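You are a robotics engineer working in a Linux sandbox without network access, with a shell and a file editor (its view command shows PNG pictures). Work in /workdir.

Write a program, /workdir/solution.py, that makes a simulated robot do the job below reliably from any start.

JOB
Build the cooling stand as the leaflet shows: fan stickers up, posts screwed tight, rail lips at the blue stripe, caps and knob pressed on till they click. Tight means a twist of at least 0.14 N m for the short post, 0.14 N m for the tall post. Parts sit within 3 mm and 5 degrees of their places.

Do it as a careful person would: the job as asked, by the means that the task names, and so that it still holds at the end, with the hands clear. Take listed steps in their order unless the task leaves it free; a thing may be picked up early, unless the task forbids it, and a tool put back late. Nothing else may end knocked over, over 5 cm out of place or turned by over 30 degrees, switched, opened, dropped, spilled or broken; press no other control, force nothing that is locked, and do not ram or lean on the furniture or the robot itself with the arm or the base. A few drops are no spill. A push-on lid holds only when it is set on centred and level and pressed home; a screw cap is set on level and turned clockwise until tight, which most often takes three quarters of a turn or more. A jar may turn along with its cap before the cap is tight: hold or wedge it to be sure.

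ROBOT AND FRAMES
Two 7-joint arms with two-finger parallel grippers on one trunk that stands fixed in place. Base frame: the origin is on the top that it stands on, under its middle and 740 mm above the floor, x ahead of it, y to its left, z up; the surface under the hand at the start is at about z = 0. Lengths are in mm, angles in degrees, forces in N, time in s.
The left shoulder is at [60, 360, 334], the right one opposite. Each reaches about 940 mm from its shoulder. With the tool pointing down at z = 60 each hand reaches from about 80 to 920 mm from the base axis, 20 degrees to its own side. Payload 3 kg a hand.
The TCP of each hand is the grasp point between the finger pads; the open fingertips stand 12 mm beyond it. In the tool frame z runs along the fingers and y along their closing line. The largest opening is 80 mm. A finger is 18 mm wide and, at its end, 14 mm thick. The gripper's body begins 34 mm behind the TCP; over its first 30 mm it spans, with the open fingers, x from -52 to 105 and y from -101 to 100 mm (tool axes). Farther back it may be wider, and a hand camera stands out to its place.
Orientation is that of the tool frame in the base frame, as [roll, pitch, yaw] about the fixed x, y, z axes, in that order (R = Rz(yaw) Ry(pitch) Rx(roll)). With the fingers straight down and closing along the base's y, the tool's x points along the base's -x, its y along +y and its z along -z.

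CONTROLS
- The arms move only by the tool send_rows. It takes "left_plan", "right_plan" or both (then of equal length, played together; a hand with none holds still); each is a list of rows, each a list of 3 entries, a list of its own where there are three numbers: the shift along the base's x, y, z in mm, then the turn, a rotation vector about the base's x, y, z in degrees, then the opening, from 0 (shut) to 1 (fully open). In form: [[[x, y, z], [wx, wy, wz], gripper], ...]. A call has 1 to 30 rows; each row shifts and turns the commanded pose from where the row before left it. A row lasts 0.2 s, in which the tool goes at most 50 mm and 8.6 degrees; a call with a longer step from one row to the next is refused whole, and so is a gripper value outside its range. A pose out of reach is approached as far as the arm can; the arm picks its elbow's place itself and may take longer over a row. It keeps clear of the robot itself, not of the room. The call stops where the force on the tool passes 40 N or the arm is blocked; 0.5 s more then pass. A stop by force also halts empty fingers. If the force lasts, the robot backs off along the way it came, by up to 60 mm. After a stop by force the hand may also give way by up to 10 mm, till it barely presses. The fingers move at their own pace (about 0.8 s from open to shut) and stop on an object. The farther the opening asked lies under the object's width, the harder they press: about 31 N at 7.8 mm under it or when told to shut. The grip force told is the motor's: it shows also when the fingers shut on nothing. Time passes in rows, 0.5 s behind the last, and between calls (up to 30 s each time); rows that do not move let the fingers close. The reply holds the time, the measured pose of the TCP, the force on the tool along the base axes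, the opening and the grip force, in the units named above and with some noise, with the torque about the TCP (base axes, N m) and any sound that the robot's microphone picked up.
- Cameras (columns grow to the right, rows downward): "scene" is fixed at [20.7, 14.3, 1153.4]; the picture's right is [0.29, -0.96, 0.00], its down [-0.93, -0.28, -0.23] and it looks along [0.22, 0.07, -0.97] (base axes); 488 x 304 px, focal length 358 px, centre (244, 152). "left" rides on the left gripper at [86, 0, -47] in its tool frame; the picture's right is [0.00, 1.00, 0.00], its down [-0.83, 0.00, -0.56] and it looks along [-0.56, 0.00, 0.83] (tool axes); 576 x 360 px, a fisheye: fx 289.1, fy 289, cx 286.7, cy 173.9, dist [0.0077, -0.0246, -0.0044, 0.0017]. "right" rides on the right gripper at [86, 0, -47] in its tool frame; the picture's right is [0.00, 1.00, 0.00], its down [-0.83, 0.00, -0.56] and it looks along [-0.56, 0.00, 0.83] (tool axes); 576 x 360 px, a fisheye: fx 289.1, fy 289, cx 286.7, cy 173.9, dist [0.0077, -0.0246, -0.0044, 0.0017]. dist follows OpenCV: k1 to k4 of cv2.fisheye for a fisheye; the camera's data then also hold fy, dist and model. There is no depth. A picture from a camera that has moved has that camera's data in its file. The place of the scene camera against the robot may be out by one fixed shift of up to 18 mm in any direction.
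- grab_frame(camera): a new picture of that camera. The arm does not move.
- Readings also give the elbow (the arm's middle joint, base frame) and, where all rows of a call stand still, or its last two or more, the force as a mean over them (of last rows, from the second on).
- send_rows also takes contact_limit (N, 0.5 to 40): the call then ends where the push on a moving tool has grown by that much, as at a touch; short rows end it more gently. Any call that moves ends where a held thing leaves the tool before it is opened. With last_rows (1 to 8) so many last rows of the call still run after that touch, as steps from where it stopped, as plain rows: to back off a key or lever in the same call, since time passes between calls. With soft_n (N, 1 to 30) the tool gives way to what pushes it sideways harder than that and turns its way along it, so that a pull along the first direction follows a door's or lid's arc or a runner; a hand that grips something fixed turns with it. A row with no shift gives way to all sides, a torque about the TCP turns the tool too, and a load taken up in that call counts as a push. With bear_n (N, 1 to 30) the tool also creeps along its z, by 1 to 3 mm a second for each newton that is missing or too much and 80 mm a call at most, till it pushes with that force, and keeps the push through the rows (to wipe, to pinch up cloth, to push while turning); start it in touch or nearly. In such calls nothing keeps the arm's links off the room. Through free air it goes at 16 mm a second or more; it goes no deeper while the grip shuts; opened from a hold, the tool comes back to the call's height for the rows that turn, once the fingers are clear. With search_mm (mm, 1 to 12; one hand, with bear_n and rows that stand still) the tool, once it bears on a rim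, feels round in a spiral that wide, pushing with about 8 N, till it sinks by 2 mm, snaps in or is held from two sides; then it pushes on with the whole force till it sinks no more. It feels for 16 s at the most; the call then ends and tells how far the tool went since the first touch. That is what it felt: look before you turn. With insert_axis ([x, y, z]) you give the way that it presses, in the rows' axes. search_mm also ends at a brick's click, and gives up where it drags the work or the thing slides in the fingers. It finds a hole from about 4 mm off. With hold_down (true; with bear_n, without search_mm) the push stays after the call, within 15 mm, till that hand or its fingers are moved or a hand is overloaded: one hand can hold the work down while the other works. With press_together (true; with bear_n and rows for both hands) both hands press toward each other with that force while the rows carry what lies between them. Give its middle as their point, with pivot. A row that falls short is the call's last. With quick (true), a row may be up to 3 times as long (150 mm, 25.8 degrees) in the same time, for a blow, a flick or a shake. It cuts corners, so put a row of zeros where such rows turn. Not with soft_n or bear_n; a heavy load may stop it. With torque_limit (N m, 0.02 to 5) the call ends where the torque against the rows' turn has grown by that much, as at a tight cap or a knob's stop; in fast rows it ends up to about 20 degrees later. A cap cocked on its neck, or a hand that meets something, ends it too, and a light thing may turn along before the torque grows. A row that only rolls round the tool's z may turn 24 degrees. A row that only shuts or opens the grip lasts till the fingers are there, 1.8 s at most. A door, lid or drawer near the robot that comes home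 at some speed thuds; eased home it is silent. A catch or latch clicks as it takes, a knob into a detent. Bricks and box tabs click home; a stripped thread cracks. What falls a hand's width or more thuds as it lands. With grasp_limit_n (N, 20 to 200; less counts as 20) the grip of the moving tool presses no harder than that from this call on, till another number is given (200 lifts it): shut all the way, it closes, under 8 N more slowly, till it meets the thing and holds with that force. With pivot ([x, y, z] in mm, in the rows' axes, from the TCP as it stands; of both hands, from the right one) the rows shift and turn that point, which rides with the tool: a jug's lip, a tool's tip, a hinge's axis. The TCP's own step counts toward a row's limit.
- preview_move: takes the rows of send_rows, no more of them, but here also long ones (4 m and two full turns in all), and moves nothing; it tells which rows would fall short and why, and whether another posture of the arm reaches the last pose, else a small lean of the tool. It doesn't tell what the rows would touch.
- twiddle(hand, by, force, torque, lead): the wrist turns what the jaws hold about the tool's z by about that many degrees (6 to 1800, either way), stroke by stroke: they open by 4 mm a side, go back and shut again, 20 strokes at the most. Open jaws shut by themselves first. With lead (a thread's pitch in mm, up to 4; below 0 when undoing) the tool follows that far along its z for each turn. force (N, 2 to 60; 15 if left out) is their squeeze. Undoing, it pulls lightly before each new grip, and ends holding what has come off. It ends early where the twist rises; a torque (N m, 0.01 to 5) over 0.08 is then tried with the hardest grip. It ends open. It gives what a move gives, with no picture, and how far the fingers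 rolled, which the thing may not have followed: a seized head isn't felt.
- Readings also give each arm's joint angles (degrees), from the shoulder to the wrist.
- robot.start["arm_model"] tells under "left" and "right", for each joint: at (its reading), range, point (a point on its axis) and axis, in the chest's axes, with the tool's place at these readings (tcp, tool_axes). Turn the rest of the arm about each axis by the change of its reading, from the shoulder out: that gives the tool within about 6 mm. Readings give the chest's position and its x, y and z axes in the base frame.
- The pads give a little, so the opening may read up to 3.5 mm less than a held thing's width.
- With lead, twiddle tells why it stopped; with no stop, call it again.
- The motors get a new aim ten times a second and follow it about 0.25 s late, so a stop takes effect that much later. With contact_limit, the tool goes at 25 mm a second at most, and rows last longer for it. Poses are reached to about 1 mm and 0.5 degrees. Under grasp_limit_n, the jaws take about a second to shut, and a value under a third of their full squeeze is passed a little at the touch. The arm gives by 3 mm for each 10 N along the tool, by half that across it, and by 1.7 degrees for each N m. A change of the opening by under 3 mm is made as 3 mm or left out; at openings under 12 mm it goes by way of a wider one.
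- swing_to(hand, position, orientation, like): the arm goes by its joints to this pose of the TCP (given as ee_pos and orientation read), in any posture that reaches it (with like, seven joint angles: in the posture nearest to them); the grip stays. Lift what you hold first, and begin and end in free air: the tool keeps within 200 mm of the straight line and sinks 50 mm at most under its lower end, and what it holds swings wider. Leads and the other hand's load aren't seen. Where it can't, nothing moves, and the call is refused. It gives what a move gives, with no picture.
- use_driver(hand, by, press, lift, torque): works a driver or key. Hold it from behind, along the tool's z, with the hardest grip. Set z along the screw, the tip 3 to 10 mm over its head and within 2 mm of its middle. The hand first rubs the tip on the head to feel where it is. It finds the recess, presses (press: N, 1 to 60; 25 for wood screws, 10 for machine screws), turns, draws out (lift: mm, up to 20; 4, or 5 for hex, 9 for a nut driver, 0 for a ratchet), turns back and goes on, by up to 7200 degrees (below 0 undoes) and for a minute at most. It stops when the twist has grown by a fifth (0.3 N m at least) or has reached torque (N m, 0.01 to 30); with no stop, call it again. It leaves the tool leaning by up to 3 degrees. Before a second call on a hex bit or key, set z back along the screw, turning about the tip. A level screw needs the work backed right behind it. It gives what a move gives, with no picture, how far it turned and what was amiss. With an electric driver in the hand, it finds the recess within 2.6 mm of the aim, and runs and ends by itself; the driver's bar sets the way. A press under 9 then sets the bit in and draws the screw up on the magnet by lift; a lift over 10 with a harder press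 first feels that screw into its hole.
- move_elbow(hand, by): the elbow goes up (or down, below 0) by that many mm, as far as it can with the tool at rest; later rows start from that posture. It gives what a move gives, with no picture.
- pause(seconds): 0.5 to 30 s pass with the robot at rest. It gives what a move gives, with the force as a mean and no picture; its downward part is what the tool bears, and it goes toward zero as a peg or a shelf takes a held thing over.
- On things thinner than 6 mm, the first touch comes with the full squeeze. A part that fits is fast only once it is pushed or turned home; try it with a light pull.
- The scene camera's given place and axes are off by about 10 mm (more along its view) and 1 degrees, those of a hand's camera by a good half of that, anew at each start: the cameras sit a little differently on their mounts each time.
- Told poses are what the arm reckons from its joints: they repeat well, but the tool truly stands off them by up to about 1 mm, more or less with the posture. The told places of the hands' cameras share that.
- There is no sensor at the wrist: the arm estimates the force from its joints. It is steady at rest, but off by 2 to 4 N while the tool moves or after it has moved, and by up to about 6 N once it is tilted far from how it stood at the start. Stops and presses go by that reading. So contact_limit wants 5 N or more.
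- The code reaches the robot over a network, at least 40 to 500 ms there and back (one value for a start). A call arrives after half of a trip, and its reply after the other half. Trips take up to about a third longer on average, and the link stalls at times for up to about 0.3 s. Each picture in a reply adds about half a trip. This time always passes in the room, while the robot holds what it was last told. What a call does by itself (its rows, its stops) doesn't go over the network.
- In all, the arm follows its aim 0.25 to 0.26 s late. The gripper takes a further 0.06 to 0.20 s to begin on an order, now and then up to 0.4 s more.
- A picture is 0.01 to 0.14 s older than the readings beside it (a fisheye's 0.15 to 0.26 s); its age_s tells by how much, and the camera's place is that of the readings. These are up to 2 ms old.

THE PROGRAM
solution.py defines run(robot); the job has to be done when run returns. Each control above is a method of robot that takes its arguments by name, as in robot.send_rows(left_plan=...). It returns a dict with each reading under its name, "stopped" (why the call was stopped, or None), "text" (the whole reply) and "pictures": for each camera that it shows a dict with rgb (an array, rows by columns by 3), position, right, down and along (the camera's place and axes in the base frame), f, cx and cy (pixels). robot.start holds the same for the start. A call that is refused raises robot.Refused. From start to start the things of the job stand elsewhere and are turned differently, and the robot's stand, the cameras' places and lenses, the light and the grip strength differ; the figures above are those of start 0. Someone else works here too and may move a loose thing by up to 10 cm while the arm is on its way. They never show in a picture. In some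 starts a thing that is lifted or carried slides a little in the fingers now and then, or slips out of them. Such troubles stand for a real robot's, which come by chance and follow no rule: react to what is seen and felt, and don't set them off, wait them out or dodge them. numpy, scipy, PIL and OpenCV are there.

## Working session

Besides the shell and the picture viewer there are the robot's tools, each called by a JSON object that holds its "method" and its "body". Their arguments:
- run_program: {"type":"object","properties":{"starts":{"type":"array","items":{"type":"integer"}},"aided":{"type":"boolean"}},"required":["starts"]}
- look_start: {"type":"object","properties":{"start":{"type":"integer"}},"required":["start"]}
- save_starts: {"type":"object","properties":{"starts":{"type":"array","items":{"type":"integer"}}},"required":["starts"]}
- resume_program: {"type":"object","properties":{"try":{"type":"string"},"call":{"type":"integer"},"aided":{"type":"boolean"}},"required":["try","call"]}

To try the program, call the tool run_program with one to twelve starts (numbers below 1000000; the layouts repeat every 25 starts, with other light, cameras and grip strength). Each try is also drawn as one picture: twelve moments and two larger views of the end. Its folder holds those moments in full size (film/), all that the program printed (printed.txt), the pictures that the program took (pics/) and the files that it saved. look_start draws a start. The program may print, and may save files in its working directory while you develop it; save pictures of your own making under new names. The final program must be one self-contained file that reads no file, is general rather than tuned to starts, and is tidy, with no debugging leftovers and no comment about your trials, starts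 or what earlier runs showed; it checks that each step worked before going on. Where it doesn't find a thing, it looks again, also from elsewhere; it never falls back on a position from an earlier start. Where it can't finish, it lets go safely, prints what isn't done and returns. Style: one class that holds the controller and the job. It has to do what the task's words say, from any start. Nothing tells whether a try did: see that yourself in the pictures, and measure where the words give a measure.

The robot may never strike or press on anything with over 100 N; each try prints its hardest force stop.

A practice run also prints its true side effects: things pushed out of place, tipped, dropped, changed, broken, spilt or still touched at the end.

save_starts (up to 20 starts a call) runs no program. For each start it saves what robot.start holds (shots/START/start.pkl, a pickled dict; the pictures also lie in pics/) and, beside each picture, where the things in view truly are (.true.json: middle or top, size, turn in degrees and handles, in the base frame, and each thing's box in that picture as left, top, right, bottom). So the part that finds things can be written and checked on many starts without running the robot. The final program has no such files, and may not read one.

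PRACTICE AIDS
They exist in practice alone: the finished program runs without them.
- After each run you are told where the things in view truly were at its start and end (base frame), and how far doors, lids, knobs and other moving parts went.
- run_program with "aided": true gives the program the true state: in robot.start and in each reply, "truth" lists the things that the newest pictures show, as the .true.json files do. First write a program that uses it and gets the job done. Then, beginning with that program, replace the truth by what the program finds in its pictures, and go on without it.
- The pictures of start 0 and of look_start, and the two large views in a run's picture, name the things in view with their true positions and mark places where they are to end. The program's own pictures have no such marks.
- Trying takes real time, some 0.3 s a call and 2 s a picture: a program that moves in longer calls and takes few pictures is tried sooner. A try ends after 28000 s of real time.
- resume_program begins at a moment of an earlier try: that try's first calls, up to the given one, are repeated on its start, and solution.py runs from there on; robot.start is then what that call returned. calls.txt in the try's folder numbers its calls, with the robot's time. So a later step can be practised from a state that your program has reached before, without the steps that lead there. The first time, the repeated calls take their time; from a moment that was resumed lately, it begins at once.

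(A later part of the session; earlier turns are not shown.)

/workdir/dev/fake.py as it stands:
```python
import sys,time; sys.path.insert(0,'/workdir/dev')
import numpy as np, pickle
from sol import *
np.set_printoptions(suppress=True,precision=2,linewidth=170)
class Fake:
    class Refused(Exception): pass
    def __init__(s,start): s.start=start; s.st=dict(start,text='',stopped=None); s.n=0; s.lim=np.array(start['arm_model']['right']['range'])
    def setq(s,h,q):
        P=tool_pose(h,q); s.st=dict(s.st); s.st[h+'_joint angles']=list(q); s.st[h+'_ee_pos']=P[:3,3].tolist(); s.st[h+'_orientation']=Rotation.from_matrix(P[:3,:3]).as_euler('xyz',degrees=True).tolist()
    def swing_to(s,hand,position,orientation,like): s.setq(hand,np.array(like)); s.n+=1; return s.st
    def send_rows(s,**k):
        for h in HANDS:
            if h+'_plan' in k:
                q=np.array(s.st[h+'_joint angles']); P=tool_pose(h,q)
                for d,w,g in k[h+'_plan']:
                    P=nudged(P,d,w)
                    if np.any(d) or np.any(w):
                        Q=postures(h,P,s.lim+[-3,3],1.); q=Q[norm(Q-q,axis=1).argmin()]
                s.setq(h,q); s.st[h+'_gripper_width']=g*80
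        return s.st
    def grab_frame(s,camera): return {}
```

```bash
cd /workdir && cat src/f_planning.py; cat src/c_recognise.py
```

```text
    # ------------------------------------------------------------------------------------------ choosing moves

    def stance(self, hand, part, pose, grip, lift=HOVER, shut=False):
        """The cost of coming straight down to a grip on the part at a pose, and the postures above it and at it."""
        tool, width = pose @ grip, 0 if shut else min(round(span(part.model, grip)) + 2 * FINGER_ROOM, 80)
        key = (hand, id(part), width, lift, (np.round(tool, 1) + 0).tobytes())
        if key not in self.stances:
            shape = np.vstack([HAND_BODY, finger_points(width)])
            points = np.array([carry(backed(tool, height), shape[:, :3]) for height in (0, 15, 35, lift)])
            gap = self.hand_gap(hand, points, shape[:, 3], parked(OTHER[hand], tool[:3, 3]), [part]).min()
            shunned = any(hand == other and max(map(norm, difference(bad, tool))) < 17 for other, bad in self.shunned)
            self.stances[key] = np.inf, None
            if gap > 0.3 and (points[0, :, 2] > np.minimum(shape[:, 3], 14)).all() and not shunned:
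                cost, track = self.reach(hand, [backed(tool, lift), tool])
                self.stances[key] = cost + (max(8 - gap, 0) / 3) ** 2, track
        return self.stances[key]

    def takes(self, part, pose, tilts, changes=((),)):
        """The ways to take hold of the part at a pose, easiest first; tilts are pairs for taking and setting down."""
        options = []
        for pair, change in itertools.product(tilts, changes):
            for grip, hand in itertools.product(grips(part.model, pose, *pair, *change), HANDS):
                cost, track = self.stance(hand, part, pose, grip)
                if cost < np.inf:
                    options.append(Record(part=part, hand=hand, grip=grip, tilts=pair, cost=cost, start=track[0]))
        return sorted(options, key=COST)

    def move_of(self, take, cost, track, action, **details):
        """A take that leads on to an action, which has a cost and some postures of its own."""
        cost += take.cost + (norm(track[0] - take.start) / 40 if cost < np.inf else 0)
        return Record(**{**vars(take), 'cost': cost, 'track': track, 'action': action, **details})

    def seat_stance(self, part, seat, hand, grip, end):
        """The stance for seating the part at an end pose. A post needs room for a stroke as well."""
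        cost, track = self.stance(hand, part, end, grip, seat.lift)
        if seat.screwed and cost < np.inf:
            room = [self.stance(hand, part, end @ frame(yaw=-angle), grip, seat.lift)[0] for angle in STROKE]
            cost += np.sum(np.cumsum(np.array(room) > 12) > 0) if room[1] < np.inf else np.inf
        return cost, track

    def seat_grip(self, part, seat):
        """The easiest grip on the part in its seat, with the least tilts of the hand that will do."""
        end = self.plate @ seat.pose
        for tilts in TILTS:
            options = [Record(cost=self.seat_stance(part, seat, hand, grip, end)[0], hand=hand, grip=grip, tilts=tilts)
                       for tilt in tilts for grip in grips(part.model, end, tilt, tilt) for hand in HANDS]
            options = [option for option in options if option.cost < 20]
            if options:
                return min(options, key=COST)
        self.shunned = []
        raise RuntimeError(f'no hand reaches the place of the {seat.kind}')

    def to_seat(self, takes, seat):
        """The easiest move that brings the part to the seat with one of the takes, or None."""
        best = Record(cost=np.inf)
        for take in takes:
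            for angle in take.part.model.turns if take.cost < best.cost else ():
                end = seat.pose @ frame(yaw=angle)
                stance = self.seat_stance(take.part, seat, take.hand, take.grip, self.plate @ end)
                best = min(best, self.move_of(take, *stance, self.seat_part, seat=seat, end=end), key=COST)
        return best if best.cost < np.inf else None

    def free_spots(self, part, toward):
        """Spots on the table for setting a part down: roomy, easy to reach and on the way toward a place."""
        here = middle(part.model, part.pose)[:2]
        grid = np.array([here] + list(itertools.product(range(170, 620, 30), range(-510, 511, 30))))
        points = np.c_[grid, np.full(len(grid), 10)]
        room = distance(self.things([part]) + self.fixtures(), points)
        cost = (norm(grid - here, axis=1) + norm(grid - toward[:2], axis=1) + 3 * np.maximum(110 - room, 0)
                + 4 * np.maximum(230 - distance(BASE_COLUMNS, points), 0))
        spots = []
        for i in np.argsort(cost):
            if room[i] > 35 and all(norm(grid[i] - spot) > 70 for spot in spots + self.taken_spots):
                spots.append(grid[i])
        return spots[:14]

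    def to_table(self, part, takes, toward, helps=None):
        """The easiest move with one of the takes that sets the part down in a pose that helps, or None."""
        takes = list({(take.hand, take.tilts): take for take in takes[::-1]}.values())
        around = self.things([part]) + self.room()
        for spot in self.free_spots(part, toward) if takes else ():
            moves = []
            for take, yaw in itertools.product(takes, range(0, 360, 30)):
                rest = resting(part.model, tool_frame((*spot, 0), yaw, take.tilts[1]) @ inv(take.grip))
                if distance(around, carry(rest, part.model.edges[::5, 0])).min() > 20:
                    stance = self.stance(take.hand, part, release_pose(rest, take.grip), take.grip)
                    moves.append(self.move_of(take, *stance, self.set_down, rest=rest))
            for move in sorted(moves, key=COST)[:12]:
                if move.cost < 40 and (helps is None or helps(settled(part.model, move.rest))):
                    return move
        return None

    def is_free(self, part, pose, shift):
        """Whether the part can slide over the table by a shift."""
        return distance(self.things([part]) + self.fixtures(), swept(part.model, pose, shift)[1:]).min() > 5

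    def pushes(self, part):
        """Straight and free ways over the table that bring the part to where it is easy to take, easiest first."""
        pushes = []
        for yaw, length in itertools.product(facings(part.model, part.pose), (60, 100, 140, 200)):
            shift = length * turn('z', yaw)[:, 0]
            free = self.is_free(part, part.pose, shift)
            takes = free and self.takes(part, nudged(part.pose, shift), pairs_of(EASY_TILTS))
            if takes:
                cost = min(take.cost + abs(take.tilts[0]) / 10 for take in takes) + length / 50
                pushes += [push_of(part, part.pose, yaw, length, lead, cost) for lead in (6, 26)]
        return sorted(pushes, key=lambda push: push.cost)

    def to_right(self, rail, pose):
        """The easiest move that tips a rail on the table over toward its underside, or None.

        Upside down, it is prised up by a rising push. On its side, it is taken by its top and rolled.
        """
        push = push_of(rail, pose, heading(-pose[:, 2]), 22, 5, 0)
        if middle(rail.model, pose)[2] > 15 or not self.is_free(rail, pose, push.shift):
            return None
        if pose[2, 2] < -0.5:
            push.shift[2] = 12
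            return self.to_shove([push], pose, UNDERHAND)
        rolled = altered(pose, (0, 0, 0, 0, 0, ROLL), tipping_edge(pose))
        return easiest([self.move_of(take, *self.stance(take.hand, rail, rolled, take.grip), self.roll)
                        for take in self.takes(rail, pose, [(0, 0)], [(0, offset, 15) for offset in (0, -0.3, 0.3)])])

    def to_shove(self, pushes, pose, attitudes=SHOVES):
        """The easiest move that makes one of the pushes with the shut fingertips, or None."""
        best = Record(cost=HARD)
        for push, (yaw, tilt), hand in itertools.product(pushes, attitudes, HANDS):
            extra, grip = push.cost + abs(tilt) / 10, inv(pose) @ push.behind @ fingertips(yaw, tilt)
            if extra + 2 < best.cost:
                cost = extra + max(self.stance(hand, push.part, nudged(pose, share * push.shift), grip, shut=True)[0]
                                   for share in (0, 0.5, 1))
                move = Record(part=push.part, hand=hand, grip=grip, cost=cost, track=(), action=self.shove, push=push)
                best = min(best, move, key=COST)
        return easiest([best])

    def to_rake(self, pushes, rail):
        """The easiest move that makes one of the pushes with the lower end of a rail and puts it back, or None."""
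        best, takes = Record(cost=HARD), self.takes(rail, rail.pose, pairs_of(EASY_TILTS))
        for push, rake in itertools.product(pushes if takes else (), RAKES):
            if push.cost + 5 > best.cost:
                break
            pose = push.behind @ rake
            gap = min(self.fixed_gap(swept(rail.model, pose, shift), 0, [push.part, rail]).min()
                      for shift in (push.shift, (0, 0, HOVER)))
            extra = push.cost + (max(12 - gap, 0) / 3) ** 2
            for take in takes if gap > 2.5 and extra + 5 < best.cost else ():
                stances = [self.stance(take.hand, rail, nudged(pose, share * push.shift), take.grip)
                           for share in (0, 0.5, 1)]
                move = self.move_of(take, extra + max(cost for cost, _ in stances), stances[0][1], self.rake,
                                    rest=rail.pose, push=Record(**vars(push), pose=pose))
                best = min(best, move, key=COST)
        return easiest([best])

    def moves(self, seat):
        """Moves that bring a part nearer to the seat, best first: straight there, turned over, or to a better spot."""
        def direct(part, pose):
            return stands(part.model, pose) and self.to_seat(self.takes(part, pose, pairs_of(tilts)), seat)

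        def turned_over(part, pose, helps=None):
            if 'rail' in part.kind:
                return self.to_right(part, pose)
            return self.to_table(part, self.takes(part, pose, FLIPS), there, helps)

        def ready(part):
            return lambda pose: direct(part, pose) if upright(pose) else turned_over(part, pose)

        there, level = (self.plate @ seat.pose)[:3, 3], list(map(pairs_of, TILTS))
        loose = [part for part in self.parts if not part.seated]
        parts = sorted((part for part in loose if part.kind == seat.kind),
                       key=lambda part: (not stands(part.model, part.pose), norm(part.pose[:3, 3] - there)))
        parts = [part for part in parts if self.lies_on_plate(part)] or parts
        tilts = self.seat_grip(parts[0], seat).tilts
        for part in parts:
            yield direct(part, part.pose)
        for part in parts:
            for helps in () if stands(part.model, part.pose) else (ready(part), None):
                yield turned_over(part, part.pose, helps)
            for pairs in level:
                yield self.to_table(part, self.takes(part, part.pose, pairs), there, ready(part))
        for part, pairs in itertools.product(parts, level):
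            yield self.to_table(part, self.takes(part, part.pose, pairs), there,
                                lambda pose: norm((pose - part.pose)[:3, 3]) > 100)
        for part in parts:
            lanes = [heading(self.plate[:, 0])] if self.lies_on_plate(part) else []
            for changes, pairs in itertools.product(odd_grips(part.model, part.pose, lanes), level[:3]):
                yield self.to_table(part, self.takes(part, part.pose, pairs, changes), there,
                                    lambda pose: self.takes(part, pose, level[0]))
        for part in parts:
            pushes = self.pushes(part)
            yield self.to_shove(pushes, part.pose)
            for rail in loose:
                yield 'rail' in rail.kind and upright(rail.pose) and rail is not part and self.to_rake(pushes, rail)
        for part in parts:
            near = [other for other in loose if other is not part and apart(part, other.model, other.pose) < 150]
            near.sort(key=lambda other: (not self.frees(part, other), apart(part, other.model, other.pose)))
            for other, pairs in itertools.product(near, level):
                yield self.to_table(other, self.takes(other, other.pose, pairs), other.pose[:3, 3],
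                                    lambda pose: apart(part, other.model, pose) > 160)

    def lies_on_plate(self, part):
        return distance(placed([box(300, 190, 20, 200)], self.plate), carry(part.pose, part.model.body)).min() < 0

    def frees(self, part, other):
        """Whether the part could be taken if another one were not there."""
        parts, self.parts, self.stances = self.parts, [kept for kept in self.parts if kept is not other], {}
        free = any(self.takes(part, part.pose, pairs_of(tilts)) for tilts in TILTS)
        self.parts, self.stances = parts, {}
        return free

    def next_move(self, seat):
        self.stances = {}
        move = next(filter(None, self.moves(seat)), None)
        if move is None:
            self.shunned, self.taken_spots = [], []
            part = next(part for part in self.parts if part.kind == seat.kind and not part.seated)
            self.lose(part, 'cannot be taken')
        return move

    def onward(self, hand, seat):
        """Another move for the part in a hand, when the last one has failed, or None."""
        self.stances, part = {}, self.held[hand]
        part.failures += 1
        take = Record(**{**vars(part.move), 'cost': 0, 'start': self.joints(hand)})
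        move = seat and take.action == self.seat_part and part.failures < 3 and self.to_seat([take], seat)
        for after in take.tilts[::-1] if part.failures < 6 else ():
            take.tilts = take.tilts[0], after
            move = move or self.to_table(part, [take], self.pose(hand)[:3, 3])
        return move or None


# ---------------------------------------------------------------------------------------------------- fallen parts

NEAR, FAR = 40, 270                                 # reaches of the search for a lost part
CUBE_TURNS = Rotation.create_group('O')


def rays(view):
    """Points 1 mm from the camera, seen through every second pixel."""
    bent = (np.moveaxis(np.indices(view.rgb.shape[:2])[::-1, ::2, ::2], 0, -1) + 0.5 - view.centre) / view.focal
    radius, angles = norm(bent, axis=-1, keepdims=True), np.linspace(0, 1.3, 60)
    angle = np.interp(radius, angles * np.polyval([*view.dist[::-1], 1], angles ** 2), angles)
    return carry(view.camera, np.dstack([bent / radius * np.sin(angle), np.cos(angle)]))


def morph(image, how, size):
    return cv2.morphologyEx(image, how, cv2.getStructuringElement(cv2.MORPH_ELLIPSE, (size, size)))


def grille(view):
    """How much each pixel lies in a fine pattern like that of a guard."""
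    light = blurred(view.rgb.min(2), 0.6)
    high, low = morph(light, cv2.MORPH_CLOSE, 9), morph(light, cv2.MORPH_OPEN, 9)
    pattern = morph((high - low) / (high + 0.5 * np.exp(view.tint[2])), cv2.MORPH_CLOSE, 3)
    return ramp(morph(pattern, cv2.MORPH_OPEN, 15), 0.06, 0.2)


def darkness(view, ground, step):
    """How much darker each pixel is than the bare ground round it."""
    light = tints(view.rgb, 0.9)[..., 2]
    shade = light - np.median(light[ground]) if ground.any() else 0 * light
    for _ in range(3):
        weight = ground * (shade > -step) * (shade < 2 * step) + np.float32(1e-4)
        shade = light - blurred(light * weight, 30) / blurred(weight, 30)
    return ramp(-shade, step, 2.5 * step)


def add_evidence(view, model, plate, known):
    """Notes for each pixel how much it looks like the part, and how far away the known thing behind it is."""
    solids = [box(3000, 3000, -50, 0)] + placed(MODELS['plate'].solids + PLATE_MARKS, plate) + known + view.blockers
    hits = np.vstack([np.float32(entries(solids, view.camera[:3, 3], rows, 0.5))
                      for rows in np.array_split(rays(view), 20)])
    depth, first, over_plate = (layer.repeat(2, 0).repeat(2, 1)
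                                for layer in (hits.min(-1).clip(0, 2000), hits.argmin(-1), hits[..., 1] < np.inf))
    colours = dict(view.colours)
    colours['grey'] = grille(view)
    colours['black'] = (np.where(over_plate, darkness(view, first == 1, 0.14), darkness(view, first == 0, 0.28))
                        * (1 - colours['blue']) * (1 - colours['red']) * (1 - 0.4 * colours['green']))
    likeness = np.minimum(sum(colours[name] for name in model.colours), 1)
    view.evidence = np.float32(np.dstack([likeness * (0.6 + 0.4 * cv2.erode(np.float32(first < 2), None)), depth]))


def evidence_at(view, points):
    """The pixels of points, how much the picture looks like the part there, and whether nothing known hides them."""
    local = carry(inv(view.camera), points)
    pixels = project(view, local)
    likeness, depth = np.moveaxis(sample(view.evidence, pixels), -1, 0)
    return pixels, likeness, in_picture(view, pixels) & (norm(local, axis=-1) < depth + 2.5)


def likely_spots(views, low, high, count, chance):
    """Random spots over a stretch of the table, most of them where all the pictures look like the part."""
    grid, odds = np.moveaxis(np.mgrid[low[0]:high[0]:4, low[1]:high[1]:4, 4:110:4], (3, 0), (0, 3)), []
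    for level in grid:
        likeness, seen = np.swapaxes([evidence_at(view, level)[1:] for view in views], 0, 1)
        odds.append((likeness * seen).sum(0) / (seen.sum(0) + 0.5))
    best = np.argsort(odds, axis=None)[-4000:]
    odds = np.ravel(odds)[best].astype(float) ** 5 + 1e-9
    return grid.reshape(-1, 3)[chance.choice(best, count, p=odds / odds.sum())]


def rate(views, model, known, spots, turns, gradients=(), bonus=0.0):
    """How well the part explains the pictures at each of many poses: by the patch it covers and by its edges.

    A pose in which it lies level earns the bonus, and one inside a known thing is marked down.
    """
    axes, centre = turns.as_matrix().transpose(0, 2, 1), middle(model, np.eye(4))
    skin, outward = (model.skin[:, 0] - centre) @ axes + spots[:, None], model.skin[:, 1] @ axes
    edges = model.edges[np.random.default_rng(0).permutation(len(model.edges))[:240]]
    rim, along, one, other = (edges[:, 0] - centre) @ axes + spots[:, None], *(edges[:, i] @ axes for i in (1, 2, 3))
    total = 0
    for view, products in itertools.zip_longest(views, gradients):
        eye = view.camera[:3, 3] - spots
        _, likeness, seen = evidence_at(view, skin)
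        facing = np.maximum(np.einsum('nij,nj->ni', outward, eye / norm(eye, axis=1, keepdims=True)), 0)
        total = total + 7.3 * (facing * seen * (likeness - 0.45)).mean(1)
        if products is not None:
            eye = view.camera[:3, 3] - rim
            pixels, _, seen = evidence_at(view, rim)
            way = project(view, carry(inv(view.camera), rim + 0.1 * along)) - pixels
            sharp = sharpness(sample(products, pixels), way / (norm(way, axis=-1, keepdims=True) + 1e-9))
            seen &= ((one * eye).sum(-1) > 0) != ((other * eye).sum(-1) > 0)
            total = total + 3 * (seen * (sharp - 0.3)).mean(1) / model.shown
    up = np.abs(axes[..., 2])
    level = np.maximum(up[:, 2], norm(up[:, :2], axis=1)) if model.round else up.max(1)
    cores = (model.cores - centre) @ axes + spots[:, None]
    sunk = (np.minimum(distance(known, cores), cores[..., 2]) < 1).any(1)
    return total / len(views) + bonus * ramp(level, 0.96, 1) ** 3 - 3 * sunk


def recognise(views, model, known, low, high, chance):
    """Searches a stretch of the table for a part that may lie in any way. Gives the best pose and its rating."""
    count = 6000
    spots, angles = likely_spots(views, low, high, count, chance), chance.uniform(0, 1, (count, 3))
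    turns = Rotation.from_euler('zxz', angles ** (1, 3, 1) * (6.3, 1.5, 6.3))
    turns = turns * CUBE_TURNS[chance.integers(24, size=count)]
    scores = np.concatenate([rate(views, model, known, spots[i], turns[i]) for i in np.arange(count).reshape(-1, 500)])
    steps = np.r_[np.maximum(model.size / 50, 1), 2 / np.maximum(np.roll(model.size, 1), np.roll(model.size, 2))]
    for count, blur, width, bonus in ((300, 0, 6, 0), (120, 2, 4, 0), (60, 1, 2.5, 0.25), (30, 0.3, 1.2, 0.25)):
        best, gradients = np.argsort(-scores)[:count], [blurred(view.gradients, blur) for view in views if blur]
        spots, turns = spots[best], turns[best]
        scores = rate(views, model, known, spots, turns, gradients, bonus)
        for _ in range(60 if blur else 25):
            move = chance.normal(0, steps * chance.uniform(0, width, (count, 1))) * chance.integers(2, size=(count, 6))
            toss = CUBE_TURNS[chance.integers(24, size=count)].as_rotvec() * (chance.uniform(size=(count, 1)) < 0.15)
            shifted, turned = spots + turns.apply(move[:, :3]), turns * Rotation.from_rotvec(move[:, 3:])
            turned = turned * Rotation.from_rotvec(toss)
            tried = rate(views, model, known, shifted, turned, gradients, bonus)
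            better, scores = (tried > scores)[:, None], np.maximum(tried, scores)
            spots = np.where(better, shifted, spots)
            turns = Rotation.from_quat(np.where(better, turned.as_quat(), turns.as_quat()))
    best = scores.argmax()
    pose = nudged(frame(spots[best]), (0, 0, 0), turns[best].as_rotvec(degrees=True))
    return pose @ frame(-middle(model, np.eye(4))), scores[best]


def right_way_up(views, model, pose):
    """The pose, or the pose turned over: a fan has its sticker on top, a cap or the knob its hole underneath."""
    votes = 0 if model.badge else pose[2, 2] - model.least_up
    for view, side in itertools.product(views, (1, -1) if model.badge else ()):
        end = pose @ model.solids[0][0] @ frame((0, 0, side * model.size[2] / 2))
        inner, seen = in_sight(view, carry(end, circle(0.4 * model.badge, 0, 0, 0)[:, 0]))
        outer, _ = in_sight(view, carry(end, circle(2.1 * model.badge, 0, 0, 0)[:, 0]))
        if model.round:
            top = ramp(sample(view.rgb, inner)[:, 0].mean() / (sample(view.rgb, outer)[:, 0].mean() + 1), 0.6, 1)
        else:
            top = sample(view.colours['orange'], inner).mean()
        eye = carry(inv(end), view.camera[:3, 3])
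        votes += side * seen.mean() * max(side * eye[2] / norm(eye) - 0.2, 0) * (top - 0.5)
    return pose if votes >= 0 else overturned(model, pose)
```

```bash
cd /workdir && ls runs/03[2-5]*/dump.pkl | wc -l; cat dev/state.py; cat dev/dump.py | head -50
```

```text
25
import sys,pickle,time; sys.path.insert(0,'/workdir/dev')
from sol import *
from fake import Fake
np.set_printoptions(suppress=True,precision=1,linewidth=190)
def builder(run,i):
    D=pickle.load(open(f'/workdir/runs/{run}/dump.pkl','rb')); S=D['seeks'][i]['found']
    b=StandBuilder(Fake(D['start'])); b.robot.preview_move=lambda **k: dict(text='')
    b.plate,b.leaflet,b.edges=S['plate'],S['leaflet'],S['edges']; b.clutter=list(S['clutter'])
    b.parts=[Record(kind=k,model=MODELS[k],pose=P,seated=st) for k,P,st in S['parts']]
    for seat,j in zip(b.seats,S['seats']):
        if j is not None: seat.part=b.parts[j]; seat.end=inv(b.plate)@seat.part.pose
    return b
def tell(m):
    if not m: return str(m)
    a=m.action.__name__; t=f"{a} {m.part.kind} at {middle(m.part.model,m.part.pose).round()} {m.hand[0]}{m.cost:.0f}"
    if a in ('shove','rake'): return t+f" {m.push.part.kind if a=='rake' else ''} by {m.push.shift.round()} tilt {tilt_of(getattr(m.push,'pose',m.part.pose)@m.grip):.0f}"
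    return t+f" {m.tilts}"+(f" {m.rest[:3,3].round()}" if a=='set_down' else '')
import sys,time; sys.path.insert(0,'/workdir/dev')
import numpy as np, pickle, cv2
from sol import *
from viz import grid
np.set_printoptions(suppress=True,precision=1,linewidth=190)
def load(run):
    import glob
    D=pickle.load(open(f'/workdir/runs/{run}/dump.pkl','rb'))
    if D['views'] is None: D['views']=[v for f in sorted(glob.glob(f'/workdir/runs/{run}/views*.pkl')) for v in pickle.load(open(f,'rb'))]
    return D
def view(D,i,full=True):
    v=Record(**D['views'][i]); v.rgb=cv2.imdecode(v.rgb,1).astype(np.float32)
    v.tint=D['tint'][v.hand]
    if full: v.colours,v.gradients=colour_maps(v.rgb,D['tint'][v.hand]),gradients(v.rgb)
    return v
def overlay(v,items=(),scale=1,crop=None,gamma=.7,text=None):
    im=(255*(np.clip(v.rgb[:,:,::-1],0,255)/255)**gamma).astype(np.uint8)
    im=cv2.resize(im,None,fx=scale,fy=scale,interpolation=cv2.INTER_CUBIC)
    for m,P,bl in items:
        e=seen_edges(v,v.camera,m,P,bl)
        for p in project(v,carry(inv(v.camera)@P,e[:,0])): cv2.circle(im,tuple(np.round(((p+.5)*scale-.5)*4).astype(int)),2,(0,255,255),-1,shift=2)
    if crop: im=im[int(crop[1]*scale):int(crop[3]*scale),int(crop[0]*scale):int(crop[2]*scale)]
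    im=im[::-1,::-1].copy(); cv2.putText(im,text or f'v{v.n}',(4,im.shape[0]-6),0,.5,(0,255,255),1); return im
def around(v,point,size,scale,items=(),text=None):
    c=project(v,carry(inv(v.camera),np.array(point,float))); x=int(np.clip(c[0]-size/2,0,576-size)); y=int(np.clip(c[1]-size/2,0,360-size))
    return overlay(v,items,scale,(x,y,x+size,y+size),text=text)
if __name__=='__main__':
    # dump.py cols mode run:i,j run:k   mode: full | hand, + for overlays
    ims=[]; mode=sys.argv[2]
    for a in sys.argv[3:]:
        run,ids=a.split(':'); D=load(run)
        for i in map(int,ids.split(',')):
            v=view(D,i,False); it=[(MODELS[f[2]],f[7],f[6]) for f in D['fits'] if f[1]==[i]] if '+' in mode else []
            ims.append(overlay(v,it,1.5,(150,130,430,360)) if 'hand' in mode else overlay(v,it,.75 if 'small' in mode else 1))
    cv2.imwrite('/workdir/m.png',grid(ims,int(sys.argv[1])))
```

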